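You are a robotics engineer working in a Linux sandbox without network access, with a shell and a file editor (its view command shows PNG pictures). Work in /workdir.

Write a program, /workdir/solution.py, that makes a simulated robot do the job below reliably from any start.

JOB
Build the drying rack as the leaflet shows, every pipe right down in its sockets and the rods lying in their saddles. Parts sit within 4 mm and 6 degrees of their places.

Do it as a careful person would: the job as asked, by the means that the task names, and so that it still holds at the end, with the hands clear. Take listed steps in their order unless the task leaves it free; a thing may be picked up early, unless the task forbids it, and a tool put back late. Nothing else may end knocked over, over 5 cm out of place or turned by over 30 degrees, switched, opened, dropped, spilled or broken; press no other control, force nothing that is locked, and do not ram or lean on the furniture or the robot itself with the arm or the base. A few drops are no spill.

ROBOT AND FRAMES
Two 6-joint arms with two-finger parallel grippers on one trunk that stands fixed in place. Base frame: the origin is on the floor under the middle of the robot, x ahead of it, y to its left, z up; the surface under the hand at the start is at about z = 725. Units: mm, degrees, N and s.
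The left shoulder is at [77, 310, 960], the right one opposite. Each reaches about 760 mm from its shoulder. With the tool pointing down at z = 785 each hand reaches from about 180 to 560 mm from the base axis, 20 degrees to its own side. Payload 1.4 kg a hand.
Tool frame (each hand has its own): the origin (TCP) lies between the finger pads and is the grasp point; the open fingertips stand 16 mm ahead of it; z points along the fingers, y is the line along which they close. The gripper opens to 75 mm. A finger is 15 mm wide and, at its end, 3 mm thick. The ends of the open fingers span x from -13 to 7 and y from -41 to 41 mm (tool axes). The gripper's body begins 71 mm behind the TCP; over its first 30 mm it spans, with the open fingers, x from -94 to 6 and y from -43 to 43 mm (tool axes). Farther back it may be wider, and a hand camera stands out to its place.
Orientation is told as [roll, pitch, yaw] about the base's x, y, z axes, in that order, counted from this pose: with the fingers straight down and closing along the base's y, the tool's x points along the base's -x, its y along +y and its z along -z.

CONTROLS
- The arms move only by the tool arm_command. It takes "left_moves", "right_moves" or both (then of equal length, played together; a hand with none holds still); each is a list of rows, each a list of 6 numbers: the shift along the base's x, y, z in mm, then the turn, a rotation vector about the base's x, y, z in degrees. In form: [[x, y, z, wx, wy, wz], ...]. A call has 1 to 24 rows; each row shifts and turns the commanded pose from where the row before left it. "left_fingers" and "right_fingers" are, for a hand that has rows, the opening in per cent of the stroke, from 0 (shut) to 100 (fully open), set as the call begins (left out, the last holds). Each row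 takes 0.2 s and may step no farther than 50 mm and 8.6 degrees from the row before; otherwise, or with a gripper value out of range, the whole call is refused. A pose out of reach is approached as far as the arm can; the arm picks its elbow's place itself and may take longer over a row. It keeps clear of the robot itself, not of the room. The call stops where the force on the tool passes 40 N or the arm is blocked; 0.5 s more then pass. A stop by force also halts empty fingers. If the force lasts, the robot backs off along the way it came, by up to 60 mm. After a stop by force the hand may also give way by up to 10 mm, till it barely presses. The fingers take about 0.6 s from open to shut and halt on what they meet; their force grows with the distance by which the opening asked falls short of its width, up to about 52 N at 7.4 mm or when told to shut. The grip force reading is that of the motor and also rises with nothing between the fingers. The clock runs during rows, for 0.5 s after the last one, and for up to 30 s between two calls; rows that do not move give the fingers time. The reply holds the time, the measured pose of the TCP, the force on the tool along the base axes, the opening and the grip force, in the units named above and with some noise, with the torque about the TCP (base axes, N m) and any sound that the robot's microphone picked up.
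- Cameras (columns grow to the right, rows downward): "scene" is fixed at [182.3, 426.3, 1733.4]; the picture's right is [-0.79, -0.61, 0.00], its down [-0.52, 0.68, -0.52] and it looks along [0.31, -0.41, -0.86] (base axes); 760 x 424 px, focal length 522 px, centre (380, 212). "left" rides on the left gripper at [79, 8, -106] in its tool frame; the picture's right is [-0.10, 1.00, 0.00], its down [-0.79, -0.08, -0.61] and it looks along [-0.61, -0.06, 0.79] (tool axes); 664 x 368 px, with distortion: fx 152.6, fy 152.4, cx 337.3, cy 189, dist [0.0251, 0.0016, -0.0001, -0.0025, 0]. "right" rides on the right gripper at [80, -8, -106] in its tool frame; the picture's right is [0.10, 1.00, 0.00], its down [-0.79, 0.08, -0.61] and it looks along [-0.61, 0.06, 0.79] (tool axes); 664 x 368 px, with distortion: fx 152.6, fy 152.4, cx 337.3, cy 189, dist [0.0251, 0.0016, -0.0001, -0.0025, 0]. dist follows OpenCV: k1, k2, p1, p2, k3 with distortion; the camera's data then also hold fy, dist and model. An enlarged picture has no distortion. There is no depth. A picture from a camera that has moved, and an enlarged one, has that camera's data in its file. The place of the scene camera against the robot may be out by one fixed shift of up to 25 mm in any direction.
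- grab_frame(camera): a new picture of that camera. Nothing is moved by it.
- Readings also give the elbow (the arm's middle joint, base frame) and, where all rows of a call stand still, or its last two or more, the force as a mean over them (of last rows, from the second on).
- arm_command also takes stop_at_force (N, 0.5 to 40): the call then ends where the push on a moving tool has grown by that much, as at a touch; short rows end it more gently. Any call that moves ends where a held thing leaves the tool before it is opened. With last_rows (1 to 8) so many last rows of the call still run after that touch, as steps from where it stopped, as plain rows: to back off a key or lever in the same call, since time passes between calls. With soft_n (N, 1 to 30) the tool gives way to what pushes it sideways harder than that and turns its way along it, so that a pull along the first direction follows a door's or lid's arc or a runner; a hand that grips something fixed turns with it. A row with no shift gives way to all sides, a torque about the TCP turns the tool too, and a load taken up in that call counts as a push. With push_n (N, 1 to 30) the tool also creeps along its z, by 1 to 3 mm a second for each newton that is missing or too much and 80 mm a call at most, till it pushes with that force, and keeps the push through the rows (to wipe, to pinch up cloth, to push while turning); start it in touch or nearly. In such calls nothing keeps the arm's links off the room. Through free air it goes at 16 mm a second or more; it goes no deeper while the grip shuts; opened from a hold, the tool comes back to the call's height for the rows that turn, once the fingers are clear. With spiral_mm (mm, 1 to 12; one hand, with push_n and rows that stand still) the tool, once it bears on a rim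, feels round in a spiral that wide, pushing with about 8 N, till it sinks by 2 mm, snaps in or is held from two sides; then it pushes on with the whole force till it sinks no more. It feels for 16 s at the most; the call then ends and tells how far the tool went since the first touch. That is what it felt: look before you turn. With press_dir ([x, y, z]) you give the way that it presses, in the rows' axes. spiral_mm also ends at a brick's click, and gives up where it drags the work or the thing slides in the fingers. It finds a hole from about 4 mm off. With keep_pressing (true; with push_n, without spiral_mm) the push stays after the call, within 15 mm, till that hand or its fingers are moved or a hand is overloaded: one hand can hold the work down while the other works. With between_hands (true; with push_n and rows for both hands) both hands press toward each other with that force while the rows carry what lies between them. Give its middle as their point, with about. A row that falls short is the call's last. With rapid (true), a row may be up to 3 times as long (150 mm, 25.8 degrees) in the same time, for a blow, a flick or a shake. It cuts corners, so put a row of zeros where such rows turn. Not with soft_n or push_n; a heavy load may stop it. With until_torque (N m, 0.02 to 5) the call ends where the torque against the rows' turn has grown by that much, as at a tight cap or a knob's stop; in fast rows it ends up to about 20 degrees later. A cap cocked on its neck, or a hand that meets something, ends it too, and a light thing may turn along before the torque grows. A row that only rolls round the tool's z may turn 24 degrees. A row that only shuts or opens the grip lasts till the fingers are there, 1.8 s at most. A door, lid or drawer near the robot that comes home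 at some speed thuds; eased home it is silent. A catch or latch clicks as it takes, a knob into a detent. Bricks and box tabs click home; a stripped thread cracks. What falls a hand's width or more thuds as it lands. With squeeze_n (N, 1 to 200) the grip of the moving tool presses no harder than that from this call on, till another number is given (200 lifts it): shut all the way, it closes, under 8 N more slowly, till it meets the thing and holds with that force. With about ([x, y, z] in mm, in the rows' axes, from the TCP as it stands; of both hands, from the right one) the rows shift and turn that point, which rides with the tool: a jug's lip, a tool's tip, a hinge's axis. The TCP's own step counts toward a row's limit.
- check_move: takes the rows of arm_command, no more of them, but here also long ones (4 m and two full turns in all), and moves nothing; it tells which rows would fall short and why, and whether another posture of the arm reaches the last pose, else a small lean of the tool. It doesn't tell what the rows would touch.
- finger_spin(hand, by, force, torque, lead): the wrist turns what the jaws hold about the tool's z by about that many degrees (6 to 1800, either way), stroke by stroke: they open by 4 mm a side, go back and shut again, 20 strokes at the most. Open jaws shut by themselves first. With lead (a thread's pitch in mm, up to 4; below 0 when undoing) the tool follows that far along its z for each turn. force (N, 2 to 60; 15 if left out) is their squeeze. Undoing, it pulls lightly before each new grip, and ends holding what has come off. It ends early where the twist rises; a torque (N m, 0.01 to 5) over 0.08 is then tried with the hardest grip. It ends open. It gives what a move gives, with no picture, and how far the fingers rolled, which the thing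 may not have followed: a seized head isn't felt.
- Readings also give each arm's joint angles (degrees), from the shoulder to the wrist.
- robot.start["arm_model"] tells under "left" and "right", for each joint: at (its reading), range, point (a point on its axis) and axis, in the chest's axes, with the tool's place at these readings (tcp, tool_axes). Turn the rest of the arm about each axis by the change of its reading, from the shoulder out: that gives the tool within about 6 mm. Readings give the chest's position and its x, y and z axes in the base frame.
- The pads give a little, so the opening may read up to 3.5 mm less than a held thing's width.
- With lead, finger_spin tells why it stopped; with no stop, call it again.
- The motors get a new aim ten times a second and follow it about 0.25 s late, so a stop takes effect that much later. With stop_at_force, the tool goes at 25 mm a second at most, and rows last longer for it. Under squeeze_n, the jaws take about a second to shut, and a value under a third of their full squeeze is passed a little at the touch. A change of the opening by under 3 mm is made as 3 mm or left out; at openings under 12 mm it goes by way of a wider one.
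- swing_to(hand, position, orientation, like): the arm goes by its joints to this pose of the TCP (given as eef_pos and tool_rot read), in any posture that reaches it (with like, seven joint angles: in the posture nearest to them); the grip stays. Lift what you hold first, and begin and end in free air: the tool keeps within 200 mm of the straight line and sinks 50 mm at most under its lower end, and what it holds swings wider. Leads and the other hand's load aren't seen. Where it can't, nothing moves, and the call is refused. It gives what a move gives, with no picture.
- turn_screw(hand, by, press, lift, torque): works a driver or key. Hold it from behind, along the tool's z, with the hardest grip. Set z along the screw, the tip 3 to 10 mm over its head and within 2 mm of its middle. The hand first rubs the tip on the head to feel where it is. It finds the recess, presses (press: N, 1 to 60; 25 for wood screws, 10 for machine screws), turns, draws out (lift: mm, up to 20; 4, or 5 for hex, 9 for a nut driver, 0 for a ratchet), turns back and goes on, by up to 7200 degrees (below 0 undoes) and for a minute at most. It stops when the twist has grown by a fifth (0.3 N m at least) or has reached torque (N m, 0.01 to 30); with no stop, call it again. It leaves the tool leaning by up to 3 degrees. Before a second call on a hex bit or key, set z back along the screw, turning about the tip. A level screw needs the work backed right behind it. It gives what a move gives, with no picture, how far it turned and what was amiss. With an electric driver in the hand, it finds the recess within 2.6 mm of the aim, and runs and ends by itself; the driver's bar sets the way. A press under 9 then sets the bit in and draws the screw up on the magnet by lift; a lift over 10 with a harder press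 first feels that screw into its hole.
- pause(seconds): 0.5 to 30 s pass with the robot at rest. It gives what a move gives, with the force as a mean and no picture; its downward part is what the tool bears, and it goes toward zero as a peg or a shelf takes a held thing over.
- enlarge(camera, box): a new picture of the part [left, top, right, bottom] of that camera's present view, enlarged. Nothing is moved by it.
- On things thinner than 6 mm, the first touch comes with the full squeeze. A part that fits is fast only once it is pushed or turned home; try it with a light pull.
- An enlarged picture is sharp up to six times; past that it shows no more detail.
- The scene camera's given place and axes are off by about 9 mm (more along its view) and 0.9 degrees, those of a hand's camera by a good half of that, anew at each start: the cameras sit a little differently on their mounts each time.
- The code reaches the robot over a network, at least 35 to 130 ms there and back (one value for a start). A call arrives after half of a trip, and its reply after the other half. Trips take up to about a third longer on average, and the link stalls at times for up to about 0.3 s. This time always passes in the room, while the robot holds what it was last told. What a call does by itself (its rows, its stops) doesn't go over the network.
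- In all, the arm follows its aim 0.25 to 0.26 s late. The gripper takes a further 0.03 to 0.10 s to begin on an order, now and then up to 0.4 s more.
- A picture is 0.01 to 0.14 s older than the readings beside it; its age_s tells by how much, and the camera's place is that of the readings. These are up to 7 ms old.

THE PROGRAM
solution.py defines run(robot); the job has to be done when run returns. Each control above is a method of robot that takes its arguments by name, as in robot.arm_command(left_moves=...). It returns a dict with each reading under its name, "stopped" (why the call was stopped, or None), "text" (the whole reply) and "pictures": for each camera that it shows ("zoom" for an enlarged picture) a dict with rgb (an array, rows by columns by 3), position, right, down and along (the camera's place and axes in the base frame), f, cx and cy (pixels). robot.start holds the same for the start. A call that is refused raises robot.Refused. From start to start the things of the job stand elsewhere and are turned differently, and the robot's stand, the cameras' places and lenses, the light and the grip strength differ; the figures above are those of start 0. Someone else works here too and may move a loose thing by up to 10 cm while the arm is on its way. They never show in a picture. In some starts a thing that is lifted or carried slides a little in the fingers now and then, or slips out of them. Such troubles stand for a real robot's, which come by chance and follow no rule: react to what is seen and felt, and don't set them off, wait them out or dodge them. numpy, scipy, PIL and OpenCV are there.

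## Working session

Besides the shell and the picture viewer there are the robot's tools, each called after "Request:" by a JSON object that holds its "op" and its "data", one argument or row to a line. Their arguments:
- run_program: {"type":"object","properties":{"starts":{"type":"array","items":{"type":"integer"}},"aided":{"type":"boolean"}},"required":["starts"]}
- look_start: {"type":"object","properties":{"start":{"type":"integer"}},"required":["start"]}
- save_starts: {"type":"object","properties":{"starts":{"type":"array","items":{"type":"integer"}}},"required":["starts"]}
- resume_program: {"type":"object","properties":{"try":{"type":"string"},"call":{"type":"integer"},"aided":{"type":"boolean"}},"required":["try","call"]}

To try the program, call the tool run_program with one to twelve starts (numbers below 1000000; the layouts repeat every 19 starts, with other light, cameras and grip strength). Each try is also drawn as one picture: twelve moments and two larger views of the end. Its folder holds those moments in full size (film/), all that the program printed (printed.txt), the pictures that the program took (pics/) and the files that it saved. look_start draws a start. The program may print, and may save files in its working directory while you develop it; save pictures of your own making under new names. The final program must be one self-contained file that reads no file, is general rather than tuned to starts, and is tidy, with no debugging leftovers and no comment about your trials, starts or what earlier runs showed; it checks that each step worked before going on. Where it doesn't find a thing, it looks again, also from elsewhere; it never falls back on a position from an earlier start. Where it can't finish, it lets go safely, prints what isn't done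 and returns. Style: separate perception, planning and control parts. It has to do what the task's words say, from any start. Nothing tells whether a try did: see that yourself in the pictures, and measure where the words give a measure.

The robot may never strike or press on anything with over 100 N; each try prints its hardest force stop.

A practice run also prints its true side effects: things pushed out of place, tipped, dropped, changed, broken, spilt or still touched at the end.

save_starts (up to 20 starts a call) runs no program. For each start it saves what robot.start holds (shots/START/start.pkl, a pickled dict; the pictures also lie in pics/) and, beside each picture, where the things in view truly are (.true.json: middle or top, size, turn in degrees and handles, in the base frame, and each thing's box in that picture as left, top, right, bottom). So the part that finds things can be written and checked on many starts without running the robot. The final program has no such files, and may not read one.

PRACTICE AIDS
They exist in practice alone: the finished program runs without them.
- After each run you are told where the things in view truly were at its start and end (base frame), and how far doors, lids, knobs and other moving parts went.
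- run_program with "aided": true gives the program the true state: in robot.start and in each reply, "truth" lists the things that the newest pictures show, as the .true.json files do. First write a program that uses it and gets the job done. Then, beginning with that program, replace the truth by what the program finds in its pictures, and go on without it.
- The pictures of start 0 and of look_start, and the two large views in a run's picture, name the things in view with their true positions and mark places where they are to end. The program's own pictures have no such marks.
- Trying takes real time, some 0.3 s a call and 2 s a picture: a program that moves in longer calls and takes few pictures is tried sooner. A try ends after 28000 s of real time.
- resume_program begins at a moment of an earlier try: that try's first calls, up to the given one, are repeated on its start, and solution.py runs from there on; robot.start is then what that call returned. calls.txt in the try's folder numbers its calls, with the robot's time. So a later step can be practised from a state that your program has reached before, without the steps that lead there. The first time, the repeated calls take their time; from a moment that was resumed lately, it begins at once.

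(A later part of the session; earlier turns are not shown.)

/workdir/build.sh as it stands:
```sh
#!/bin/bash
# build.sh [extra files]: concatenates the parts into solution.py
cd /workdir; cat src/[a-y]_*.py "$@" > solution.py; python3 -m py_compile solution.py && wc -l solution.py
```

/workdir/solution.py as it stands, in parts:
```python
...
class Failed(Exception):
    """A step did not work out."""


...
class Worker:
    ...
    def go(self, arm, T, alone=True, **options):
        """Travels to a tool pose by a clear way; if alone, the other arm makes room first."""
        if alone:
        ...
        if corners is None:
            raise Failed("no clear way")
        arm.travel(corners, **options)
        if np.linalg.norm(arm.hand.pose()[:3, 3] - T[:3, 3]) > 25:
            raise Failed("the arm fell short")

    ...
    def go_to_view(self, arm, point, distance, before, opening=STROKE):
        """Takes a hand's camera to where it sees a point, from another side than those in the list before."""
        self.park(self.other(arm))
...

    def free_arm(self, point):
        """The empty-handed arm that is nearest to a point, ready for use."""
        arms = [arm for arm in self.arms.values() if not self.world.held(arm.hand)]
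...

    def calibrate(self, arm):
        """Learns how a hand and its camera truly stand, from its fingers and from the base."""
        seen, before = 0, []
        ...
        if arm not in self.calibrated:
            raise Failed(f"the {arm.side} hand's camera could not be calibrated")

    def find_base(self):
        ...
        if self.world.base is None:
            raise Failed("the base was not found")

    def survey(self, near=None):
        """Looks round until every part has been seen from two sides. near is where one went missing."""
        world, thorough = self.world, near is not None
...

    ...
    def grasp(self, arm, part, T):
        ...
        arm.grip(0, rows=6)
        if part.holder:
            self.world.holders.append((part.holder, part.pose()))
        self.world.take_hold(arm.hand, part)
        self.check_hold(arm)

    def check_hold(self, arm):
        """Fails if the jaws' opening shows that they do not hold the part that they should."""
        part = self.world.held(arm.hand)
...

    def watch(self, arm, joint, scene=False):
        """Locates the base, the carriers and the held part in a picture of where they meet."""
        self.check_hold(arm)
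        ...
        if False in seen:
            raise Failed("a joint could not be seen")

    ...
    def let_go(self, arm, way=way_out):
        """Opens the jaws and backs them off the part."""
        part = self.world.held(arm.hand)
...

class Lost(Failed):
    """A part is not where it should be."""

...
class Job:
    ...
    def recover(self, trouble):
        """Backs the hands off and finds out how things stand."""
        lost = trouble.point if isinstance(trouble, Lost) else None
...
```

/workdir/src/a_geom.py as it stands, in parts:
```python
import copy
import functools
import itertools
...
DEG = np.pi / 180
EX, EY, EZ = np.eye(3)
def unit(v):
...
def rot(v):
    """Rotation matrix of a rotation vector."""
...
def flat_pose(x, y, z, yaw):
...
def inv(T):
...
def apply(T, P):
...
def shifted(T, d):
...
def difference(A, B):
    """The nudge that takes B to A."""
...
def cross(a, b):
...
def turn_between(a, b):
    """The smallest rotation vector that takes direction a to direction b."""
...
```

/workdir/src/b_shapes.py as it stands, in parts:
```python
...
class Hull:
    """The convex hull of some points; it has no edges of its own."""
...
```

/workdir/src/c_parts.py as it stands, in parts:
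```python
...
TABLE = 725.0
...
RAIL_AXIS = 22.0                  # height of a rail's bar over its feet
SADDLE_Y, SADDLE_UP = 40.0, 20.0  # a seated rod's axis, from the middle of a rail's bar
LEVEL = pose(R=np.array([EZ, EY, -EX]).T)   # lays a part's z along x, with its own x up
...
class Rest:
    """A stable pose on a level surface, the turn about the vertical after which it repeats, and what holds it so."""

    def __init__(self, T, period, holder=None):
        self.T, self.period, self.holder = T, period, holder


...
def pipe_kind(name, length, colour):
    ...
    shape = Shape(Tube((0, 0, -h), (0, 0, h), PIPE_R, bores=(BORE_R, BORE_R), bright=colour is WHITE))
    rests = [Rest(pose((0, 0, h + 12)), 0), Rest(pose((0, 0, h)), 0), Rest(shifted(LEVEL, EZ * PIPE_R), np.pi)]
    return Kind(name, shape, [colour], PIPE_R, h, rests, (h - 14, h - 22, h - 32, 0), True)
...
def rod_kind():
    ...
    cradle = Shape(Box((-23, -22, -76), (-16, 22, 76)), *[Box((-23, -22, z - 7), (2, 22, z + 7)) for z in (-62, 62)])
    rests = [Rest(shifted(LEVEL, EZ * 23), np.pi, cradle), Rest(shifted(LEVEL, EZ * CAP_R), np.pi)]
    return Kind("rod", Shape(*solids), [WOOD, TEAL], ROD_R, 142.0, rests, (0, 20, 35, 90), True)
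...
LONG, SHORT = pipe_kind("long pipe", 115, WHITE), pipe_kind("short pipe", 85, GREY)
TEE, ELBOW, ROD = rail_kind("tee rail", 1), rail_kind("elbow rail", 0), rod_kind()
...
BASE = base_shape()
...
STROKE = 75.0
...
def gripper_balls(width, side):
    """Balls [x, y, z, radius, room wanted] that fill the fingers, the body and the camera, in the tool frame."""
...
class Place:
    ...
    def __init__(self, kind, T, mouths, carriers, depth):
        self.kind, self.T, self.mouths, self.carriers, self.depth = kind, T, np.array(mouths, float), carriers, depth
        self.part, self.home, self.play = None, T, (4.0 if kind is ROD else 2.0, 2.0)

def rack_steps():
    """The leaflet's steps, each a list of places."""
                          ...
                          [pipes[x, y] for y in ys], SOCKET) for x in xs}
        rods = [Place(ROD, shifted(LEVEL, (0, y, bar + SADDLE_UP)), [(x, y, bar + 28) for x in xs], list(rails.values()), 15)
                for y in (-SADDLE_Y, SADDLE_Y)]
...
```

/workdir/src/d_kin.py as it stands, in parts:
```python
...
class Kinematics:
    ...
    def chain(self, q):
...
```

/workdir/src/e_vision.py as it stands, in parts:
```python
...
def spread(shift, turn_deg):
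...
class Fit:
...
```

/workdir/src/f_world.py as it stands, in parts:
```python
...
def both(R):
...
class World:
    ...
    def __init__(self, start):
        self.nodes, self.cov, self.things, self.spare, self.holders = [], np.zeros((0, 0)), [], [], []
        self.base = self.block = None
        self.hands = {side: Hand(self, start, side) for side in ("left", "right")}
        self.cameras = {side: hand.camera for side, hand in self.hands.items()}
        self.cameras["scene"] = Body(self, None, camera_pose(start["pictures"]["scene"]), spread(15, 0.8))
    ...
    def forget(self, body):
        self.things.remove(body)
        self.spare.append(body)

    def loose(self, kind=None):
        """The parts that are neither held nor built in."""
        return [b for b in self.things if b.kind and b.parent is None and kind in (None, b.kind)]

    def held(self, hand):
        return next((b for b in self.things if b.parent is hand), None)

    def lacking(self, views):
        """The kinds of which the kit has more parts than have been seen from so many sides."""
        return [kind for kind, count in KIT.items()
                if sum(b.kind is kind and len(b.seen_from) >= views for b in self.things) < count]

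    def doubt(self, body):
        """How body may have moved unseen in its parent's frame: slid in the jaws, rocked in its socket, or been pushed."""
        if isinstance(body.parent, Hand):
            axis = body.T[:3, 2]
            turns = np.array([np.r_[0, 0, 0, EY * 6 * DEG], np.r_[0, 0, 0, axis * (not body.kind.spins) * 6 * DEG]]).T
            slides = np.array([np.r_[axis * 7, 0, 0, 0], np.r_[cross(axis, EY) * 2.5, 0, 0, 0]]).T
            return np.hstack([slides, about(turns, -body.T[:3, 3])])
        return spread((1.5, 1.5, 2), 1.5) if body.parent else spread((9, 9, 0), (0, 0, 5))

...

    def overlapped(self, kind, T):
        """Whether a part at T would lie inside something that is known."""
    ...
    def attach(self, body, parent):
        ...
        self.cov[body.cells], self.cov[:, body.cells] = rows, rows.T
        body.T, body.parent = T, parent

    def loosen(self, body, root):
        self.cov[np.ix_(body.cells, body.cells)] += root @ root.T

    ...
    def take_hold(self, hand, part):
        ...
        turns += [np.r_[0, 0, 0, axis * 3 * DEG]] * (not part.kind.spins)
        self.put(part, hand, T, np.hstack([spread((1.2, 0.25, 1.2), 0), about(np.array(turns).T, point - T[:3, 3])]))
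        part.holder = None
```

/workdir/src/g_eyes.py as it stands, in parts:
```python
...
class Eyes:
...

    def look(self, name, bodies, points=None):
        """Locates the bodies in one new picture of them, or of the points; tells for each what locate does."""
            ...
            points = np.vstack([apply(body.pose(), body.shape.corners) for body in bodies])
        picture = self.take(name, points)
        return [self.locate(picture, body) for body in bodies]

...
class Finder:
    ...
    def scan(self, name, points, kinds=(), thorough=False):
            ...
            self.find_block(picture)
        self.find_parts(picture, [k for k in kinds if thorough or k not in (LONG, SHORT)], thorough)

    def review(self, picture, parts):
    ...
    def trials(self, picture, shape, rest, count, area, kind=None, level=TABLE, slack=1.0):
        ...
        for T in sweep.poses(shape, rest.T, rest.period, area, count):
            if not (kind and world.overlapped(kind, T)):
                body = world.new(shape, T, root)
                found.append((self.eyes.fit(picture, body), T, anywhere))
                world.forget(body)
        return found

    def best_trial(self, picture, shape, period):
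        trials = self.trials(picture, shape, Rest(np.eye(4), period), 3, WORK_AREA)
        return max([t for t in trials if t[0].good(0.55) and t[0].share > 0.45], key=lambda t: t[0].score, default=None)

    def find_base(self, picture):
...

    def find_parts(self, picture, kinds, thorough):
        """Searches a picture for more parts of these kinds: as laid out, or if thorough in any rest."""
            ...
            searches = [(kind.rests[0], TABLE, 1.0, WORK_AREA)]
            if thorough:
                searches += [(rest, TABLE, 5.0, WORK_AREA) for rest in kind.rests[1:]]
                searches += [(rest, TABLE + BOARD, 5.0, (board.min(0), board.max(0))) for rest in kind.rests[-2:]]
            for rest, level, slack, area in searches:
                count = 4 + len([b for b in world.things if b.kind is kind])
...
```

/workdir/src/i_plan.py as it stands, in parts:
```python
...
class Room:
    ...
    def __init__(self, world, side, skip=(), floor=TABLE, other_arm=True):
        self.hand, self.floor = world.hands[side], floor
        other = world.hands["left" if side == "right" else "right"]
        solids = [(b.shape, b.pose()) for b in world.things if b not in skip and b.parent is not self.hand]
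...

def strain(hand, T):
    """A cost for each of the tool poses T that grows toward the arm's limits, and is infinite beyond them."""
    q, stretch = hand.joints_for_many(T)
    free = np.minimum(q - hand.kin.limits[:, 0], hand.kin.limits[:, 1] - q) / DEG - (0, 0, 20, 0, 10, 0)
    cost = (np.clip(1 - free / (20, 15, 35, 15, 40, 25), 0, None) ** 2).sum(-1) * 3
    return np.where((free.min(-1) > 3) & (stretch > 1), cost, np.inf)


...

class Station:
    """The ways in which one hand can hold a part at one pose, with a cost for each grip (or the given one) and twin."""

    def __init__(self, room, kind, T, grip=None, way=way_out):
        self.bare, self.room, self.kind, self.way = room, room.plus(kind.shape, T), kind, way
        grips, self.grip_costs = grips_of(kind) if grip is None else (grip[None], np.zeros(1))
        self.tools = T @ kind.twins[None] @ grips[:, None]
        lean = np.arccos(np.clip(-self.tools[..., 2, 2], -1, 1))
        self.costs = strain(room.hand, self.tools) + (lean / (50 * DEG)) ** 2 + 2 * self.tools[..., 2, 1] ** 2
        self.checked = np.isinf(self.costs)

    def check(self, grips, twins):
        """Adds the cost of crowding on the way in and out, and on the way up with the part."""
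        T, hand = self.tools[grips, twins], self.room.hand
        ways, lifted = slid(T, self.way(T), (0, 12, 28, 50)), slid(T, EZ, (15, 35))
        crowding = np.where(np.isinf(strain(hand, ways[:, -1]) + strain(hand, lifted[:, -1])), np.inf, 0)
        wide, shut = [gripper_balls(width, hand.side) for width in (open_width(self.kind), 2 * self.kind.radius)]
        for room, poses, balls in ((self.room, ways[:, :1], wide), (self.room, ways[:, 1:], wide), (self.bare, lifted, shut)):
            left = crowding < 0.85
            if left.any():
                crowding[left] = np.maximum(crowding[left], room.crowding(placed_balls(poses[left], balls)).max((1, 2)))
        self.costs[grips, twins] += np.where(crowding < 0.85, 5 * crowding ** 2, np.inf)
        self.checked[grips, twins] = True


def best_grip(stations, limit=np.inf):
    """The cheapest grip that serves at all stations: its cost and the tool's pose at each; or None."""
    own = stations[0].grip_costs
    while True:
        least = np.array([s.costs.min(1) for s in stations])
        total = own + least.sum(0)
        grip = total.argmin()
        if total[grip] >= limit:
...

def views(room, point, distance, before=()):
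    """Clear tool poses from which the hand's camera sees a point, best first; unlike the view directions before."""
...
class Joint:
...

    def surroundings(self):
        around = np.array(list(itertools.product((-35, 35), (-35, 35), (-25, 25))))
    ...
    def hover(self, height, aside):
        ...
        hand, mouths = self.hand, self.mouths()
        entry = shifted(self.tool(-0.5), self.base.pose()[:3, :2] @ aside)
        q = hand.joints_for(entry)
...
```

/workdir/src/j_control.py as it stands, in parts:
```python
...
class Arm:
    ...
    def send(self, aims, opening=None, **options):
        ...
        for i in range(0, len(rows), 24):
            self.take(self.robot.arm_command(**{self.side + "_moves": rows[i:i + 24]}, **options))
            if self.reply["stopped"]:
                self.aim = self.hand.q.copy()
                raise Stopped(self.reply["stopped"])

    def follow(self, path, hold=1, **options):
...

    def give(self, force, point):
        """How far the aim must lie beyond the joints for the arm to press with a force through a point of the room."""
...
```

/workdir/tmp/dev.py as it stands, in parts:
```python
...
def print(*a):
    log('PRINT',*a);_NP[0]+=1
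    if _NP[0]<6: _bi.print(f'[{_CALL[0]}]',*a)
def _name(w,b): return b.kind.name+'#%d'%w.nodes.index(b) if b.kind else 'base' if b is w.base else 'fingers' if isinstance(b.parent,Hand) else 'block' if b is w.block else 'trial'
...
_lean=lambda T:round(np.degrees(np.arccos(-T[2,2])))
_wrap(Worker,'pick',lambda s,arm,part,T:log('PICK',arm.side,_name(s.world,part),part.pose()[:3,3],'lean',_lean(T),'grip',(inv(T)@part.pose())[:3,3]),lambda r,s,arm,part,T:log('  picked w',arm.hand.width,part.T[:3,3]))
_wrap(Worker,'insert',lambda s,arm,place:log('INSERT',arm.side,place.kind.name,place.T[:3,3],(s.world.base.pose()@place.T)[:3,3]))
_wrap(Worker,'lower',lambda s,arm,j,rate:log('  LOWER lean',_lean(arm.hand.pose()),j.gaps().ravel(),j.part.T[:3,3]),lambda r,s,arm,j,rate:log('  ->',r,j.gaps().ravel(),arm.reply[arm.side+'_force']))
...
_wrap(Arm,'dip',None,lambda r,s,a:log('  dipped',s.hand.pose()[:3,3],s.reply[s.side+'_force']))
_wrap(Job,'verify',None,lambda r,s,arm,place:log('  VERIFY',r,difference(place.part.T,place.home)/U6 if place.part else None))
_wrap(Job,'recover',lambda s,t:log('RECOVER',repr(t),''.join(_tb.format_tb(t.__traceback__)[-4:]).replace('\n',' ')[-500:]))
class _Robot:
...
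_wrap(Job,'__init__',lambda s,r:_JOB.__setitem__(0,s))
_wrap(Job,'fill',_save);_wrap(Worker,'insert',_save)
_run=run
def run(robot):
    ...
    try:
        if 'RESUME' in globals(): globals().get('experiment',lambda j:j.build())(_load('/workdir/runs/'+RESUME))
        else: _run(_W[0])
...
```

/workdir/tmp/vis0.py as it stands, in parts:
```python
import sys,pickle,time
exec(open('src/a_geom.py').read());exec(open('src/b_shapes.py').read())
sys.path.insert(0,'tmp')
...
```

```bash
cd /workdir; cp -r src bak/src5; python3 - <<'E'
def sub(f,a,b,n=1):
    s=open(f).read(); assert s.count(a)>=1,(f,a); open(f,'w').write(s.replace(a,b))
# control
f='src/j_control.py'
s=open(f).read()
i=s.index("    def give(self")
s=s[:i]+'''    def relax(self):
        self.send([(self.aim + self.hand.q) / 2, self.hand.q])

    def press(self, force, point, wiggle=()):
        """Presses down with a force through a point of the room, while the aims make the excursions in wiggle."""
        q, lever = self.hand.q, point - self.hand.pose()[:3, 3]
        torque = self.kin.jacobian(q + self.hand.offsets).T @ np.r_[-EZ, cross(EZ, lever)] * force
        aim = q + torque / self.STIFFNESS + np.sign(torque) * self.friction * (0, 1, 0, 0, 0, 0)
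        self.send([(self.aim + aim) / 2, aim, *[aim + excursion for excursion in wiggle], aim])

    def shiver(self):
        """A wiggle that shakes the joints free of their friction."""
        return [(-1) ** k * self.friction * (0.9, 1.05, -1.05, 2, 2, 2) for k in range(10)]

    def rock(self, point, angle):
        """A wiggle that leans the tool round and round about a point."""
        T = pose(-point) @ self.hand.pose()
        leans = [rot(EZ * k * np.pi / 4) @ EX * angle * min(k + 1, 4, 16 - k) / 4 for k in range(16)]
        return [self.hand.joints_for(pose(point, rot(lean)) @ T) - self.hand.q for lean in leans]


'''
s=s.replace('''            self.take(self.robot.arm_command(**{self.side + "_moves": rows[i:i + 24]}, **options))
            if self.reply["stopped"]:
                self.aim = self.hand.q.copy()
                raise Stopped(self.reply["stopped"])
''','''            try:
                reply = self.robot.arm_command(**{self.side + "_moves": rows[i:i + 24]}, **options)
                self.take(reply)
            except self.robot.Refused as refusal:
                reply = {"stopped": f"refused: {refusal}"}
            if reply["stopped"]:
                self.aim = self.hand.q.copy()
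                raise Stopped(reply["stopped"])
''')
open(f,'w').write(s)
# parts
sub('src/c_parts.py','SADDLE_Y, SADDLE_UP = 40.0, 20.0','SADDLE_Y, SADDLE_UP = 40.0, 21.0')
sub('src/c_parts.py','list(rails.values()), 15)','list(rails.values()), 14)')
sub('src/c_parts.py','self.part, self.home, self.play = None, T, (4.0 if kind is ROD else 2.0, 2.0)','self.part, self.home = None, T')
# world
sub('src/f_world.py','''        self.base = self.block = None
''','''        self.base = self.block = None
        self.table_points, self.bad_poses = [], []
''')
sub('src/f_world.py','return spread((1.5, 1.5, 2), 1.5) if body.parent else','return spread((2.5, 2.5, 6), 2.5) if body.parent else')
# plan
f='src/i_plan.py'
sub(f,'''        self.hand, self.floor = world.hands[side], floor
''','''        self.hand, self.floor, self.bad_poses = world.hands[side], floor, world.bad_poses
''')
sub(f,'''def strain(hand, T):
    """A cost for each of the tool poses T that grows toward the arm's limits, and is infinite beyond them."""
    q, stretch = hand.joints_for_many(T)
    free = np.minimum(q - hand.kin.limits[:, 0], hand.kin.limits[:, 1] - q) / DEG - (0, 0, 20, 0, 10, 0)
    cost = (np.clip(1 - free / (20, 15, 35, 15, 40, 25), 0, None) ** 2).sum(-1) * 3
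    return np.where((free.min(-1) > 3) & (stretch > 1), cost, np.inf)
''','''def strain(hand, T, spare=6):
    """A cost for each of the tool poses T that grows toward the arm's limits, and is infinite within spare degrees."""
    q, stretch = hand.joints_for_many(T)
    free = np.minimum(q - hand.kin.limits[:, 0], hand.kin.limits[:, 1] - q) / DEG - (0, 0, 22, 0, 10, 0)
    cost = (np.clip(1 - free / (20, 15, 35, 15, 40, 25), 0, None) ** 2).sum(-1) * 3
    return np.where((free.min(-1) > spare) & (stretch > 1), cost, np.inf)
''')
s=open(f).read()
i=s.index("class Station:");j=s.index("def best_grip")
s=s[:i]+'''class Station:
    """The ways in which one hand can hold a part at one pose, with a cost for each grip and twin.

    Where the grip is given, there is less choice, and so less room is asked for.
    """

    def __init__(self, room, kind, T, grip=None):
        self.bare, self.room, self.kind = room, room.plus(kind.shape, T), kind
        grips, self.grip_costs = grips_of(kind) if grip is None else (grip[None], np.zeros(1))
        self.spare, self.tightest = (6, 0.8) if grip is None else (0, 1.15)
        self.tools = T @ kind.twins[None] @ grips[:, None]
        lean = np.arccos(np.clip(-self.tools[..., 2, 2], -1, 1))
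        self.costs = strain(room.hand, self.tools, self.spare) + (lean / (50 * DEG)) ** 2 + 2 * self.tools[..., 2, 1] ** 2
        for bad in room.bad_poses:
            self.costs += 2 * np.exp(-(((self.tools - bad) / (0.5, 0.5, 0.5, 50)) ** 2).sum((-1, -2)))
        self.checked = np.isinf(self.costs)

    def check(self, grips, twins):
        """Adds the cost of crowding on the way in and out, and on the way up with the part."""
        T, hand = self.tools[grips, twins], self.room.hand
        ways, lifted = slid(T, way_out(T), (0, 12, 28, 50)), slid(T, EZ, (15, 35))
        crowding = np.where(np.isinf(strain(hand, np.array([ways[:, -1], lifted[:, -1]]), self.spare).sum(0)), np.inf, 0)
        wide, shut = [gripper_balls(width, hand.side) for width in (open_width(self.kind), 2 * self.kind.radius)]
        for room, poses, balls in ((self.room, ways[:, :1], wide), (self.room, ways[:, 1:], wide), (self.bare, lifted, shut)):
            left = crowding < self.tightest
            if left.any():
                crowding[left] = np.maximum(crowding[left], room.crowding(placed_balls(poses[left], balls)).max((1, 2)))
        self.costs[grips, twins] += np.where(crowding < self.tightest, 5 * crowding ** 2, np.inf)
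        self.checked[grips, twins] = True


'''+s[j:]
i=s.index("def views(room")
s=s[:i]+'''Move = collections.namedtuple("Move", "cost side part grip place")


def cheapest_move(world, sources, place):
    """The best way to a place for one of the sources, each a part, its pose and an extra cost."""
    best = Move(np.inf, None, None, None, place)
    for (part, T, extra), side in itertools.product(sources, world.hands):
        room = Room(world, side, [part, place.part], other_arm=False)
        start = Station(room, place.kind, T)
        if np.isfinite(start.costs).any():
            found = best_grip([start, Station(room, place.kind, world.base.pose() @ place.T)], best.cost - extra)
            if found:
                best = Move(found[0] + extra, side, part, inv(T) @ found[1][0], place)
    return best


def next_move(world, step):
    """The next move in a step of the leaflet. The farthest place comes first, and so does a part that is in the way.

    A place that is awkward to reach with any grip taken at the table is served by way of another place of the step.
    """
    base, parts = world.base.pose(), world.loose(step[0].kind)
    over_base = [(np.abs(apply(inv(base), part.pose()[:3, 3])[:2]) < BASE.high[:2]).all() for part in parts]
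    sources = [(part, part.pose(), -3.0 * over) for part, over in zip(parts, over_base)]
    shoulder = np.clip(np.mean([T[1, 3] for _, T, _ in sources] or [0]), -300, 300) * EY
    empty = [place for place in step if place.part is None]
    for place in sorted(empty, key=lambda place: -np.linalg.norm((base @ place.T)[:2, 3] - shoulder[:2])):
        best = cheapest_move(world, sources, place)
        for stage in step:
            if stage is not place and best.cost > 4.5:
                first = cheapest_move(world, sources, stage)
                second = cheapest_move(world, [(stage.part, stage.part.pose() if stage.part else base @ stage.T, 0)], place)
                if first.cost + second.cost + 1.5 < best.cost:
                    best = (second if stage.part else first)._replace(cost=first.cost + second.cost + 1.5)
        if best.side:
            return best
    return None


def held_at(world, part, T):
    """The cost and the tool's pose with which a held part is best set at the pose T, or at a twin of it; or None."""
    found = best_grip([Station(Room(world, part.parent.side), part.kind, T, inv(part.T))])
    return found and (found[0], found[1][0])


def resting_place(world, part):
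    """The tool's pose with which a held part is best laid down where the table is known to be and is free; or None."""
    room, table, options = Room(world, part.parent.side), Hull(world.table_points), []
    for x, y, rest in itertools.product(range(200, 700, 35), range(-600, 600, 35), part.kind.rests):
        if rest.bare and table.distance(np.array([(x, y, TABLE)]))[0] < 0:
            for yaw in np.arange(0, rest.period + 1e-6, 30 * DEG):
                T = flat_pose(x, y, TABLE, yaw) @ rest.T
                balls = placed_balls(T, part.kind.balls)
                if table.distance(balls[:, :3] * (1, 1, 0) + EZ * TABLE).max() < 0:
                    options.append((np.linalg.norm(T[:3, 3] - room.hand.kin.points[0] - (330, 0, 0)), T, balls))
    room.floor, found = 0, []
    for _, T, balls in sorted(options, key=lambda option: option[0]):
        if len(found) < 12 and room.crowding(balls + (0, 0, 0, 0, 8)).max() == 0:
            found += filter(None, [held_at(world, part, T)])
    return min(found, key=lambda option: option[0])[1] if found else None


'''+s[i:]
s=s.replace("self.base.pose()[:3, :2] @ aside)","self.base.pose()[:3, :2] @ aside)")
open(f,'w').write(s)
sub('src/a_geom.py','import copy\n','import collections\nimport copy\n')
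f='src/c_parts.py'
sub(f,'''    """A stable pose on a level surface, the turn about the vertical after which it repeats, and what holds it so."""

    def __init__(self, T, period, holder=None):
        self.T, self.period, self.holder = T, period, holder
''','''    """A stable pose over the table, and the turn about the vertical after which it repeats. It is bare if the part
    lies on the table itself; holder is the shape of what else holds it so, if that comes with the part."""

    def __init__(self, T, period, bare=True, holder=None):
        self.T, self.period, self.bare, self.holder = T, period, bare, holder
''')
sub(f,'Rest(pose((0, 0, h + 12)), 0),','Rest(pose((0, 0, h + 12)), 0, False),')
sub(f,'np.pi, cradle)','np.pi, False, cradle)')
E
cat > src/k_job.py <<'E'
# ======================================================================================
# Skills: looking round, picking up and fitting parts, each with its checks.
# ======================================================================================

class Failed(Exception):
    """A step did not work out."""


class Lost(Failed):
    """A part is not where it should be."""

    def __init__(self, part):
        super().__init__(f"a {part.kind.name} is not where it should be")
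        self.point = part.pose()[:3, 3] * (1, 1, 0) + EZ * TABLE


def square(point, half):
    return np.array(point) + [(x, y, 0) for x in (-half, half) for y in (-half, half)]


class Worker:
    HOVER = 7.0
    ASIDES = [(0, 0), (0, 0), (2, 0), (-2, 0), (0, 2), (0, -2)]   # aims for one try after another at a mouth
    SPOTS = [np.array([x, y, TABLE]) for y in (110, -110, 330, -330, 530, -530) for x in (370, 580)]

    def __init__(self, robot):
        self.world = World(robot.start)
        self.eyes = Eyes(robot, self.world)
        self.finder = Finder(self.eyes)
        self.arms = {side: Arm(robot, hand) for side, hand in self.world.hands.items()}
        self.parked, self.calibrated, self.goal = set(), set(), None

    def other(self, arm):
        return self.arms["left" if arm.side == "right" else "right"]

    def go(self, arm, T, alone=True, **options):
        """Travels to a tool pose by a clear way; if alone, the other arm makes room first."""
        if alone:
            self.park(self.other(arm))
        self.parked.discard(arm)
        balls, part = gripper_balls(options.get("opening", arm.hand.width), arm.side), self.world.held(arm.hand)
        if part:
            balls = np.vstack([balls, placed_balls(part.T, part.kind.balls)])
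        corners = find_way(Room(self.world, arm.side), T, balls)
        if corners is None:
            raise Failed("no clear way")
        arm.travel(corners, **options)
        if np.linalg.norm(arm.hand.pose()[:3, 3] - T[:3, 3]) > 14:
            arm.travel([arm.hand.q, corners[-1]])
        if np.linalg.norm(arm.hand.pose()[:3, 3] - T[:3, 3]) > 25:
            raise Failed("the arm fell short")

    def park(self, arm):
        if arm not in self.parked:
            middle = self.world.base.pose()[:3, 3] if self.world.base else (470, 30, TABLE)
            focus = np.vstack([square(middle + EZ * z, half) for z in (0, 150) for half in (40, 120)])
            self.go(arm, rest_pose(self.world, arm.side, focus), alone=False)
            self.parked.add(arm)

    def go_to_view(self, arm, point, distance, before, opening=STROKE):
        """Takes a hand's camera to where it sees a point, from another side than those in the list before."""
        self.park(self.other(arm))
        for T in views(Room(self.world, arm.side, floor=TABLE + 140), point, distance, before)[:4]:
            try:
                self.go(arm, T, opening=opening)
            except Failed:
                continue
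            before.append(unit(point - arm.hand.camera.pose()[:3, 3]))
            return True
        return False

    def free_arm(self, point):
        """The empty-handed arm that is nearest to a point, ready for use."""
        arms = [arm for arm in self.arms.values() if not self.world.held(arm.hand)]
        arm = min(arms, key=lambda a: abs(a.kin.points[0, 1] - point[1]))
        self.calibrate(arm)
        return arm

    def calibrate(self, arm):
        """Learns how a hand and its camera truly stand, from its fingers and from the base."""
        seen, before = 0, []
        for opening in (STROKE, 35, 50, STROKE, 35):
            if arm not in self.calibrated and self.go_to_view(arm, self.world.base.pose()[:3, 3], 390, before, opening):
                fingers = self.eyes.see_fingers(arm.side)
                base, = self.eyes.look(arm.side, [self.world.base])
                if base is False:
                    self.finder.scan(arm.side, square(self.world.base.pose()[:3, 3], 250))
                seen += bool(fingers and base)
                if seen == 2:
                    self.calibrated.add(arm)
        if arm not in self.calibrated:
            raise Failed(f"the {arm.side} hand's camera could not be calibrated")

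    def find_base(self):
        middle = np.array([470, 30, TABLE])
        self.finder.scan("scene", square(middle, 300))
        if self.world.base is None:
            for arm in self.arms.values():
                self.park(arm)
            self.finder.scan("scene", square(middle, 300))
        for spot in self.SPOTS[:8]:
            arm = self.arms["left" if spot[1] > 0 else "right"]
            if self.world.base is None and self.go_to_view(arm, spot, 430, []):
                self.eyes.see_fingers(arm.side)
                self.finder.scan(arm.side, square(spot, 250))
        if self.world.base is None:
            raise Failed("the base was not found")

    def survey(self, near=None):
        """Looks round until every part has been seen from two sides. near is where one went missing."""
        world, thorough = self.world, near is not None
        spots = sorted(self.SPOTS + [near], key=lambda p: np.linalg.norm((p - near)[:2])) if thorough else list(self.SPOTS)
        for spot in spots[:1] if thorough else [(470, y, TABLE) for y in (0, 400, -400)]:
            if world.lacking(1):
                self.finder.scan("scene", square(spot, 260), world.lacking(1), thorough)
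        tried = {}
        while world.lacking(2):
            unsure = [b for b in world.loose() if len(b.seen_from) < 2 and len(tried.setdefault(b, [])) < 2]
            if not unsure and not spots or len(tried) > 40:
                break
            point, before = (unsure[0].pose()[:3, 3], tried[unsure[0]]) if unsure else (spots.pop(0), [])
            arm = self.free_arm(point)
            if self.go_to_view(arm, point, 400, before):
                self.finder.scan(arm.side, square(point, 190), world.lacking(2), thorough)
            else:
                before.append(EZ)
        for body in world.loose():
            if not body.seen_from or len(body.seen_from) < 2 and body.kind not in world.lacking(2):
                world.forget(body)
        world.mark_table()

    def see_part(self, arm, part):
        """Locates a part that is to be picked up; fails if it has gone or has moved too far for the plan to hold."""
        before = part.pose()
        if self.eyes.look(arm.side, [part], margin=20) == [False]:
            self.world.forget(part)
            raise Lost(part)
        if np.linalg.norm(apply(part.pose(), part.kind.balls[:, :3]) - apply(before, part.kind.balls[:, :3]), axis=1).max() > 12:
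            raise Failed(f"a {part.kind.name} has moved")

    def pick(self, arm, part, grip):
        """Takes hold of a part with the tool at the pose grip in its frame, and lifts it clear."""
        self.calibrate(arm)
        T = self.goal = part.pose() @ grip
        self.go(arm, shifted(T, way_out(T) * 50), opening=open_width(part.kind))
        arm.feel()
        for distance, speed in ((22, 50), (0, 40)):
            self.see_part(arm, part)
            T = part.pose() @ grip
            arm.follow(arm.line(shifted(T, way_out(T) * distance), speed), hold=2)
        arm.trim(T, np.diag(1 / np.array([3, 1.0, 3, 2 * DEG, 3 * DEG, 2 * DEG])) @ both(T[:3, :3].T), 5)
        arm.grip(0, rows=6)
        self.world.take_hold(arm.hand, part)
        self.check_hold(arm)
        arm.relax()
        arm.follow(arm.line(shifted(arm.hand.pose(), EZ * 35), 40), hold=2)
        self.check_hold(arm)
        self.eyes.look(arm.side, [part])

    def check_hold(self, arm):
        """Fails if the jaws' opening shows that they do not hold the part that they should."""
        part = self.world.held(arm.hand)
        if part and not -4.5 < arm.hand.width - 2 * part.kind.radius < 2:
            self.world.forget(part)
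            raise Lost(part)

    def watch(self, arm, joint, scene=False):
        """Locates the base, the carriers and the held part in a picture of where they meet."""
        self.check_hold(arm)
        bodies, points = [self.world.base] + joint.carriers + [joint.part], joint.surroundings()
        seen = self.eyes.look(arm.side, bodies, points)
        if scene and self.eyes.shown("scene", np.vstack([points, *[joint.mouths()] * 8])) > 0.4:
            seen = [a or b or a for a, b in zip(seen, self.eyes.look("scene", bodies, points))]
        if False in seen:
            raise Failed("a joint could not be seen")

    def insert(self, arm, place, T):
        """Sets the held part into its place, which it has with the tool at about T, and presses it home."""
        world, part = self.world, self.world.held(arm.hand)
        joint, self.goal = Joint(world, part, place), T
        place.home = inv(world.base.pose()) @ T @ part.T
        self.go(arm, joint.tool(25))
        arm.feel()
        for aside in self.ASIDES:
            world.loosen(part, world.doubt(part) * 0.25)
            for carrier in joint.carriers:
                world.loosen(carrier, spread(0.4, 0.4))
            self.watch(arm, joint, scene=True)
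            arm.follow(arm.line(joint.hover(self.HOVER, aside)[0], 30), hold=2)
            for _ in range(2):
                self.watch(arm, joint)
                T, weights, rate = joint.hover(self.HOVER, aside)
                far = np.linalg.norm(weights @ difference(T, arm.hand.pose())) > 6
                if far:
                    arm.follow(arm.line(T, 30), hold=2)
                miss = arm.trim(T, weights, 7)
                if miss < 2 and not far:
                    break
            if miss < 4 and self.lower(arm, joint, rate):
                return joint
            arm.relax()
            arm.follow(arm.line(shifted(arm.hand.pose(), EZ * (22 - joint.gaps()[:, 2].min())), 30), hold=2)
            if miss > 2:
                arm.feel()
        raise Failed(f"a {part.kind.name} did not go in")

    def lower(self, arm, joint, rate):
        """Lowers a hovering part, works it in and presses it home; tells whether it went all the way."""
        depth = joint.place.depth
        arm.dip(rate * (joint.gaps()[:, 2].mean() + 7))
        for force, wiggle in ((3, list), (5, arm.shiver), (5, lambda: arm.rock(joint.sticking_point(), 3.5 * DEG))):
            if joint.in_line() and not joint.deeper_than(5.5):
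                arm.press(force, joint.sticking_point(), wiggle())
        for reached, goal in ((5.5, depth - 7), (depth / 2 - 2, depth + 1)):
            if not joint.deeper_than(reached):
                return False
            if not joint.deeper_than(goal - 2):
                arm.follow(arm.line(joint.tool(-goal), 25))
        for wiggle in (list, arm.shiver):
            arm.press(6, joint.sticking_point(), wiggle())
            if joint.deeper_than(depth - 3):
                break
        arm.relax()
        self.watch(arm, joint)
        return joint.deeper_than(depth - 5) and not joint.deeper_than(depth + 7)

    def let_go(self, arm):
        """Opens the jaws and backs them off the part."""
        part = self.world.held(arm.hand)
        self.world.attach(part, None)
        arm.grip(open_width(part.kind))
        T = arm.hand.pose()
        arm.follow(arm.line(shifted(T, way_out(T) * 50), 50), hold=2)

    def set_down(self, arm):
        """Lays the held part on a free spot of the table."""
        part = self.world.held(arm.hand)
        T = self.goal = resting_place(self.world, part)
        if T is None:
            raise Failed(f"there is no room to put a {part.kind.name} down")
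        self.go(arm, shifted(T, EZ * 30))
        arm.feel()
        arm.follow(arm.line(shifted(T, -EZ * 3), 20), hold=2)
        arm.relax()
        self.let_go(arm)
        self.world.loosen(part, self.world.doubt(part))

    def back_off(self, arm):
        """Takes a hand that was interrupted at work up and away from what is near it."""
        arm.relax()
        part, T = self.world.held(arm.hand), arm.hand.pose()
        if not part and arm.hand.width < 28:
            arm.grip(35)
        up = shifted(T, (EZ if part else way_out(T)) * 45)
        if T[2, 3] < 1040 and np.isfinite(strain(arm.hand, up, 0)):
            arm.follow(arm.line(up, 40), hold=2)


# ======================================================================================
# The job: the leaflet's steps in their order.
# ======================================================================================

class Job:
    MISHAPS = 20

    def __init__(self, robot):
        self.worker, self.steps = Worker(robot), rack_steps()
        self.world, self.eyes, self.arms = self.worker.world, self.worker.eyes, self.worker.arms
        self.target, self.tries, self.surveyed = None, 0, False

    def places(self):
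        """All places; those whose part has been lost or taken out are empty again."""
        for place in itertools.chain(*self.steps):
            if place.part and not (place.part in self.world.things and place.part.parent is self.world.base):
                place.part = None
        return list(itertools.chain(*self.steps))

    def present_step(self):
        return next((step for step in self.steps if any(p.part is None for p in self.places() if p in step)), None)

    def holding_arm(self):
        return next((arm for arm in self.arms.values() if self.world.held(arm.hand)), None)

    def fetch(self, step):
        """Picks up a part for a place of this step."""
        move = next_move(self.world, step)
        if move is None:
            if step[0].kind in self.world.lacking(1):
                self.worker.survey(self.world.base.pose()[:3, 3])
            raise Failed(f"no {step[0].kind.name} can be brought to its place")
        self.target, self.tries = move.place, 0
        self.worker.pick(self.arms[move.side], move.part, move.grip)

    def fit(self, arm, step):
        """Fits the held part into the place meant for it, else into another of the step; or lays it down for a new grip."""
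        worker, world, part = self.worker, self.world, self.world.held(arm.hand)
        self.tries += 1
        for place in sorted(step, key=lambda place: place is not self.target):
            found = place.part is None and place.kind is part.kind and held_at(world, part, world.base.pose() @ place.T)
            if found and self.tries <= 3:
                seat = worker.insert(arm, place, found[1]).seat()
                worker.let_go(arm)
                world.put(part, world.base, inv(world.base.pose()) @ seat, spread((0.8, 0.8, 2), 0.8))
                place.part = part
                return self.verify(arm, place)
        worker.set_down(arm)

    def seen_seated(self, name, places):
        """Tells for each place whether a camera sees its part in it; None where it cannot tell."""
        parts = [place.part for place in places]
        points = np.vstack([apply(part.pose(), part.shape.corners) for part in parts])
        if name == "scene" and self.eyes.shown(name, points) < 0.4:
            return [None] * len(places)
        seen = self.eyes.look(name, [self.world.base] + parts, points)[1:]
        return [found and place.holds(place.part.T) for found, place in zip(seen, places)]

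    def verify(self, arm, place):
        """Checks that a part sits in its place, from up to three sides; empties the place if it does not."""
        part, before = place.part, []
        verdicts = self.seen_seated(arm.side, [place])
        if True not in verdicts:
            verdicts += self.seen_seated("scene", [place])
        for _ in range(2):
            if True not in verdicts and self.worker.go_to_view(arm, part.pose()[:3, 3], 330, before):
                verdicts += self.seen_seated(arm.side, [place])
        if True not in verdicts and verdicts.count(False) > 1:
            if place.holds(part.T):
                self.world.forget(part)
                raise Lost(part)
            self.world.attach(part, None)
            raise Failed(f"a {part.kind.name} does not sit right")

    def inspect(self):
        """Looks over all that has been built."""
        places = [place for place in self.places() if place.part]
        middle = self.world.base.pose()[:3, 3] + EZ * 80
        arm = self.worker.free_arm(middle)
        if self.worker.go_to_view(arm, middle, 400, []):
            self.worker.finder.scan(arm.side, square(middle, 200))
            for place, seated in zip(places, self.seen_seated(arm.side, places) if places else []):
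                if seated is False:
                    self.verify(arm, place)

    def recover(self, trouble):
        """Backs the hands off and finds out how things stand."""
        worker = self.worker
        if worker.goal is not None and not isinstance(trouble, Lost):
            self.world.bad_poses.append(worker.goal)
        worker.goal = None
        for arm in self.arms.values():
            if arm not in worker.parked:
                try:
                    worker.check_hold(arm)
                except Lost as loss:
                    trouble = loss
                worker.back_off(arm)
        if self.surveyed and isinstance(trouble, Lost):
            worker.survey(trouble.point)
        if self.surveyed and self.tries:
            self.inspect()

    def build(self):
        if not self.surveyed:
            self.worker.find_base()
            self.worker.survey()
            self.surveyed = True
        for _ in range(3 * len(self.places())):
            step, arm = self.present_step(), self.holding_arm()
            if step is None:
                return self.inspect()
            if arm:
                self.fit(arm, step)
            else:
                self.fetch(step)

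    def finish(self):
        """Empties the hands, takes them clear, and tells what is not done."""
        for arm in self.arms.values():
            for action in (self.worker.set_down, self.worker.park):
                try:
                    if action == self.worker.park or self.world.held(arm.hand):
                        action(arm)
                except (Failed, Stopped) as trouble:
                    print(f"The {arm.side} arm could not finish: {trouble}.")
        missing = collections.Counter(place.kind.name for place in self.places() if place.part is None)
        print("Not fitted: " + ", ".join(f"{n} x {name}" for name, n in missing.items()) if missing else "The rack is built.")

    def run(self):
        trouble = None
        for _ in range(self.MISHAPS):
            try:
                if trouble:
                    self.recover(trouble)
                self.build()
                break
            except (Failed, Stopped) as error:
                trouble = error
                print(f"Trouble: {trouble}.")
        self.finish()


def run(robot):
    Job(robot).run()
E
python3 - <<'E'
def sub(f,a,b,n=1):
    s=open(f).read(); assert s.count(a)>=1,(f,a); open(f,'w').write(s.replace(a,b))
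import os; os.chdir('/workdir')
sub('src/i_plan.py','''    def surroundings(self):''','''    def in_line(self):
        return np.linalg.norm(self.gaps()[:, :2], axis=1).max() < 8

    def deeper_than(self, depth):
        """Whether every foot is that far down its mouth."""
        return self.in_line() and self.gaps()[:, 2].max() < -depth

    def sticking_point(self):
        """The point to press through: between the mouths, nearer to one whose foot lags behind."""
        shares = np.exp((self.gaps()[:, 2] - self.gaps()[:, 2].max()) / 5)
        return shares @ self.mouths() / shares.sum()

    def surroundings(self):''')
sub('src/c_parts.py','''        self.part, self.home = None, T
''','''        self.part, self.home = None, T

    def holds(self, T):
        """Whether a part at T sits in this place, as nearly as a picture can tell."""
        miss = difference(T, self.home)
        tilt = turn_between(T[:3, 2], self.home[:3, 2]) if self.kind.spins else miss[3:]
        return bool(np.abs(miss[:3]).max() < 4.5 and np.linalg.norm(tilt) < 5 * DEG)
''')
sub('src/g_eyes.py','''    def look(self, name, bodies, points=None):''','''    def look(self, name, bodies, points=None, margin=8.0):''')
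sub('src/g_eyes.py','''        picture = self.take(name, points)
        return [self.locate''','''        picture = self.take(name, points, margin)
        return [self.locate''')
sub('src/f_world.py','''    def overlapped(self''','''    def mark_table(self):
        """Notes that the table reaches at least as far as what lies on it."""
        for body in self.things:
            if body.parent is None and len(body.seen_from) > 1:
                corners = apply(body.pose(), body.shape.corners * 0.8)[:, :2]
                self.table_points += [(x, y, TABLE + z) for x, y in corners for z in (-99, 99)]

    def overlapped(self''')
sub('src/f_world.py','''        self.put(part, hand, T, np.hstack(''','''        if part.holder:
            self.holders.append((part.holder, part.pose()))
        self.put(part, hand, T, np.hstack(''')
# dev
f='tmp/dev.py'
sub(f,"lambda s,arm,part,T:log('PICK',arm.side,_name(s.world,part),part.pose()[:3,3],'lean',_lean(T),'grip',(inv(T)@part.pose())[:3,3])","lambda s,arm,part,T:log('PICK',arm.side,_name(s.world,part),part.pose()[:3,3],'lean',_lean(part.pose()@T),'grip',inv(T)[:3,3],'seated' if part.parent else '')")
sub(f,"lambda s,arm,place:log('INSERT'","lambda s,arm,place,T:log('INSERT'")
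sub(f,"_wrap(Job,'fill',_save);_wrap(Worker,'insert',_save)","_wrap(Job,'fetch',_save);_wrap(Job,'fit',_save)\n_wrap(Arm,'press',None,lambda r,s,F,p,w=():log('  pressed',F,len(w),s.hand.pose()[:3,3],s.reply[s.side+'_force']))\n_wrap(Arm,'feel',lambda s:setattr(s,'_a',s.aim-s.hand.q),lambda r,s:log('  felt',np.array2string(s.friction/DEG,precision=2)))\n_wrap(Job,'seen_seated',None,lambda r,s,n,pl:log('  SEATED',n,r,*[(difference(p.part.T,p.home)/U6)[:5] for p in pl[-2:]]))\n_wrap(Worker,'set_down',lambda s,a:log('SETDOWN'))")
sub(f,"_wrap(Job,'verify',None,lambda r,s,arm,place:log('  VERIFY',r,difference(place.part.T,place.home)/U6 if place.part else None))\n","")
sub(f,"globals().get('experiment',lambda j:j.build())","globals().get('experiment',lambda j:j.run())")
sub(f,"if _NP[0]<6:","if _NP[0]<4 or not str(a[0]).startswith('Trouble'):")
E
./build.sh tmp/dev.py
```

```text
2240 solution.py
```

```bash
cd /workdir; cat > tmp/ed.py <<'E'
import os; os.chdir('/workdir')
def sub(f,a,b):
    s=open(f).read(); assert s.count(a)==1,(f,s.count(a),a); open(f,'w').write(s.replace(a,b))
def cut(f,a,b,new):
    s=open(f).read(); i=s.index(a); j=s.index(b,i); open(f,'w').write(s[:i]+new+s[j:])
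E
python3 - <<'E'
exec(open('/workdir/tmp/ed.py').read())
f='src/f_world.py'
sub(f,"self.table_points, self.bad_poses = [], []","self.steps, self.table_points, self.bad_poses = rack_steps(), [], []")
sub(f,'''        self.things.remove(body)
        self.spare.append(body)
''','''        self.things.remove(body)
        self.spare.append(body)
        self.unseat(body)

    def places(self):
        return list(itertools.chain(*self.steps))

    def present_step(self):
        """The first of the leaflet's steps that has an empty place."""
        return next((step for step in self.steps if not all(place.part for place in step)), None)

    def seat(self, part, place, T):
        """A part has been left in its place, with the pose T in the room."""
        self.put(part, self.base, inv(self.base.pose()) @ T, spread((0.8, 0.8, 2), 0.8))
        place.part = part

    def unseat(self, part):
        for place in self.places():
            if place.part is part:
                place.part = None
''')
sub(f,'''        body.T, body.parent = T, parent

    def loosen''','''        body.T, body.parent = T, parent
        self.unseat(body)

    def loosen''')
sub(f,'''        part.holder = None
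''','''        self.unseat(part)
        part.holder = None
''')
f='src/k_job.py'
cut(f,"    def places(self):","    def holding_arm","")
sub(f,'''        self.worker, self.steps = Worker(robot), rack_steps()
''','''        self.worker = Worker(robot)
''')
sub(f,'''                world.put(part, world.base, inv(world.base.pose()) @ seat, spread((0.8, 0.8, 2), 0.8))
                place.part = part
''','''                world.seat(part, place, seat)
''')
s=open(f).read().replace("self.places()","self.world.places()").replace("self.present_step()","self.world.present_step()");open(f,'w').write(s)
f='src/g_eyes.py'
sub(f,'''            if not (kind and world.overlapped(kind, T)):
                body = world.new(shape, T, root)
                found.append((self.eyes.fit(picture, body), T, anywhere))
                world.forget(body)
        return found
''','''            if not (kind and world.overlapped(kind, T)):
                found.append((self.trial(picture, shape, T, root), T, anywhere))
        return found

    def trial(self, picture, shape, T, root):
        body = self.world.new(shape, T, root)
        fit = self.eyes.fit(picture, body)
        self.world.forget(body)
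        return fit
''')
sub(f,'''        self.find_parts(picture, [k for k in kinds if thorough or k not in (LONG, SHORT)], thorough)
''','''        if thorough:
            self.find_fallen_in(picture, kinds)
        self.find_parts(picture, [k for k in kinds if thorough or k not in (LONG, SHORT)], thorough)
''')
sub(f,'''    def find_parts(self''','''    def find_fallen_in(self, picture, kinds):
        """Searches the present step's empty places for parts that have dropped into them."""
        world, root = self.world, spread((2, 2, 6), 2)
        for place in world.present_step() or []:
            T = world.base.pose() @ place.T
            known = [b for b in world.things if b.kind is place.kind and np.linalg.norm((b.pose() - T)[:3, 3]) < 25]
            if place.kind in kinds and not known:
                fit = self.trial(picture, place.kind.shape, T, root)
                if fit.good(0.5) and fit.share > 0.5 and fit.coloured_like(place.kind):
                    self.eyes.accept(fit, world.new(place.kind.shape, T, root, None, place.kind))

    def find_parts(self''')
E
./build.sh tmp/dev.py; cat > tmp/t8.py <<'E'
from lib import *
for n in map(int,sys.argv[1:]):
    st=pickle.load(open(f'/workdir/shots/{n}/start.pkl','rb'));w=World(st);fill_world(w,load_truth(n));w.mark_table()
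    for s,h in w.hands.items(): h.q=np.array([50 if s=='left' else -50,10,90,60,90,0])*DEG*(-1,1,1,1,1,1)
    out=f'{n}:';t=time.time();last=None
    while w.present_step():
        st=w.present_step();m=next_move(w,st)
        if st is not last: out+=' |';last=st
        if m is None: out+=' NONE';break
        out+=f' {"*" if m.part.parent else ""}{m.side[0]}{m.cost:.1f}'
        h=w.hands[m.side];q=h.q;h.q=h.joints_for(m.part.pose()@m.grip);w.take_hold(h,m.part);h.q=q
        f=held_at(w,m.part,w.base.pose()@m.place.T)
        if not f: out+='!'
        if n%5==0 and m.place is st[0]:
            t1=time.time();r=resting_place(w,m.part);out+=f'[{r[:2,3].round() if r is not None else None} {time.time()-t1:.0f}s]'
        w.seat(m.part,m.place,w.base.pose()@m.place.T)
    print(out,'%.0fs'%(time.time()-t),flush=True)
E
cd tmp; (timeout 550 python3 t8.py 0 1 2 3 4 5 6 7 8 9 > o1.txt 2>&1 &  timeout 550 python3 t8.py 10 11 12 13 14 15 16 17 18 > o2.txt 2>&1; wait); cat o1.txt o2.txt
```

```text
2266 solution.py
0: | r3.1 l1.0[[548. 378.] 0s] l1.4 l1.3 | l2.9[None 3s] l0.8! | r1.2 r1.2[None 1s] | r2.3 l1.3[[478. 308.] 1s] l2.1 l0.2! | r6.0 *l6.3[None 7s] r1.0 | r1.6 r1.6[None 1s] 24s
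1: | r1.6 l0.8 l0.8 l0.1 | l2.1 l1.2 | r1.4 r0.7 | r0.9 l0.8 l0.8 l0.1 | r3.8 r0.4 | r2.1 r1.1 6s
2: | l1.8 l0.8 l0.4! l0.4 | l2.1 l0.1! | r1.2 r0.7 | r1.6 l1.3 l0.1! l0.1 | r4.4 r0.4 | r1.6 r1.2 6s
3: | l1.2 l0.1 l0.2 l0.1 | l1.1! l0.1 | r0.6 r0.5 | r0.5 l0.2 l0.6! l0.1 | r1.5 r0.1 | r1.0 r1.0 5s
4: | l1.3 l0.4 l0.5 l0.8 | l1.4! l3.1 | r1.9 r1.2 | l1.4 l0.8 l0.2 l0.1 | r3.3 *l3.3 r0.8 | r2.6 r2.6 5s
5: | l1.3 l0.2 l0.1 l0.1[[373. 418.] 1s] | l0.8! l0.1[[477. 417.] 1s] | r1.1 r0.7[None 1s] | r1.3 l0.4 l0.4! l0.1[[373. 348.] 0s] | r4.2[[ 473. -358.] 3s] r0.4 | r1.6 r1.4[None 1s] 12s
6: | l2.1 l1.7 l0.4 l0.7 | l6.1 l5.4 | l0.8 l0.9 | l2.6 l2.1 l0.1 l0.1 | l7.6 r3.4 | l1.2 l1.3 5s
7: | l0.8 l0.1 l0.3 l0.4 | l0.4! l0.1 | l1.2 r0.9 | l0.9 l0.1 l0.1! l0.1 | r2.5 *l3.3 r1.2 | r1.8 r1.2 5s
8: | l0.8 l0.1 l0.1 l0.1 | l0.4 l1.7 | r1.6 r0.9 | l1.2 l0.3 l0.1! l0.1 | r2.9 *l3.2 r1.1 | r2.0 r1.3 5s
9: | l1.3 l0.1 l0.1 l0.1 | l0.9 l1.6 | r1.7 r1.0 | l1.5 l0.4 l0.4 l0.1 | r3.5 *l3.5 r0.8 | r2.3 r1.5 5s
10: | r2.1 l0.9 l0.1![[374. 348.] 0s] l0.1 | l2.6 l0.1![[407. 382.] 1s] | r1.3 r0.7[None 1s] | r1.1 l1.3 l0.1![[372. 345.] 1s] l0.1 | r4.3 r0.4[[ 442. -425.] 3s] | r2.0 r1.1[[ 515. -289.] 2s] 16s
11: | l4.0 l1.3 l1.7 l1.8 | l5.2 l1.1 | r1.2 r0.9 | r2.9 l1.7 l0.9 l0.3! | r6.3 *r6.3 r0.8 | r1.6 r1.3 8s
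12: | r2.4 l1.7 l1.4 l1.3 | l3.3 *r3.9 l1.3 | r1.0 r0.7 | r0.8 r2.1 r2.0 l0.4 | r2.0 r1.3 | r1.3 r1.1 7s
13: | l0.8 l0.3 l0.1 l0.1 | l1.0 l0.2 | r1.7 r1.2 | l1.3 l0.4 l0.1! l0.1 | r3.4 *l3.5 r0.9 | r2.2 r1.6 6s
14: | l0.8 l0.2 l0.1! l0.1 | l0.9 l0.2! | r0.6 r0.5 | r1.1 l0.6 l0.1! l0.3 | r1.5 r1.5 | r0.9 r0.9 5s
15: | l0.1 l0.1 l0.1[[342. 483.] 2s] l0.3 | l0.1 l0.1[[373. 449.] 3s] | l0.5 r0.6[None 0s] | l0.5 l0.1 l0.2[[407. 240.] 1s] l0.2 | l3.9! r0.6[[ 372. -322.] 3s] | l1.0 r1.0[[ 445. -218.] 0s] 14s
16: | l2.9 l1.0 l1.3 l1.4 | r0.8 l0.4 | l2.1 r1.6 | l3.6 l1.3 l0.8 l0.1 | r5.1 *l5.2 r1.4 | r3.0 r2.0 5s
17: | l2.5 l2.1 l0.2 l0.8 | l5.9 *l5.9 l0.4 | r2.6 r1.6 | r3.2 l2.7 l0.1 l0.1 | r8.1 *l8.5 r1.8 | r3.1 r2.0 5s
18: | l1.3 l0.1 l0.1 l0.1 | l0.8! l0.1 | r0.7 r0.6 | r0.9 l0.4 l0.4! l0.1 | r2.3 r0.1 | r1.1 r0.9 5s
```

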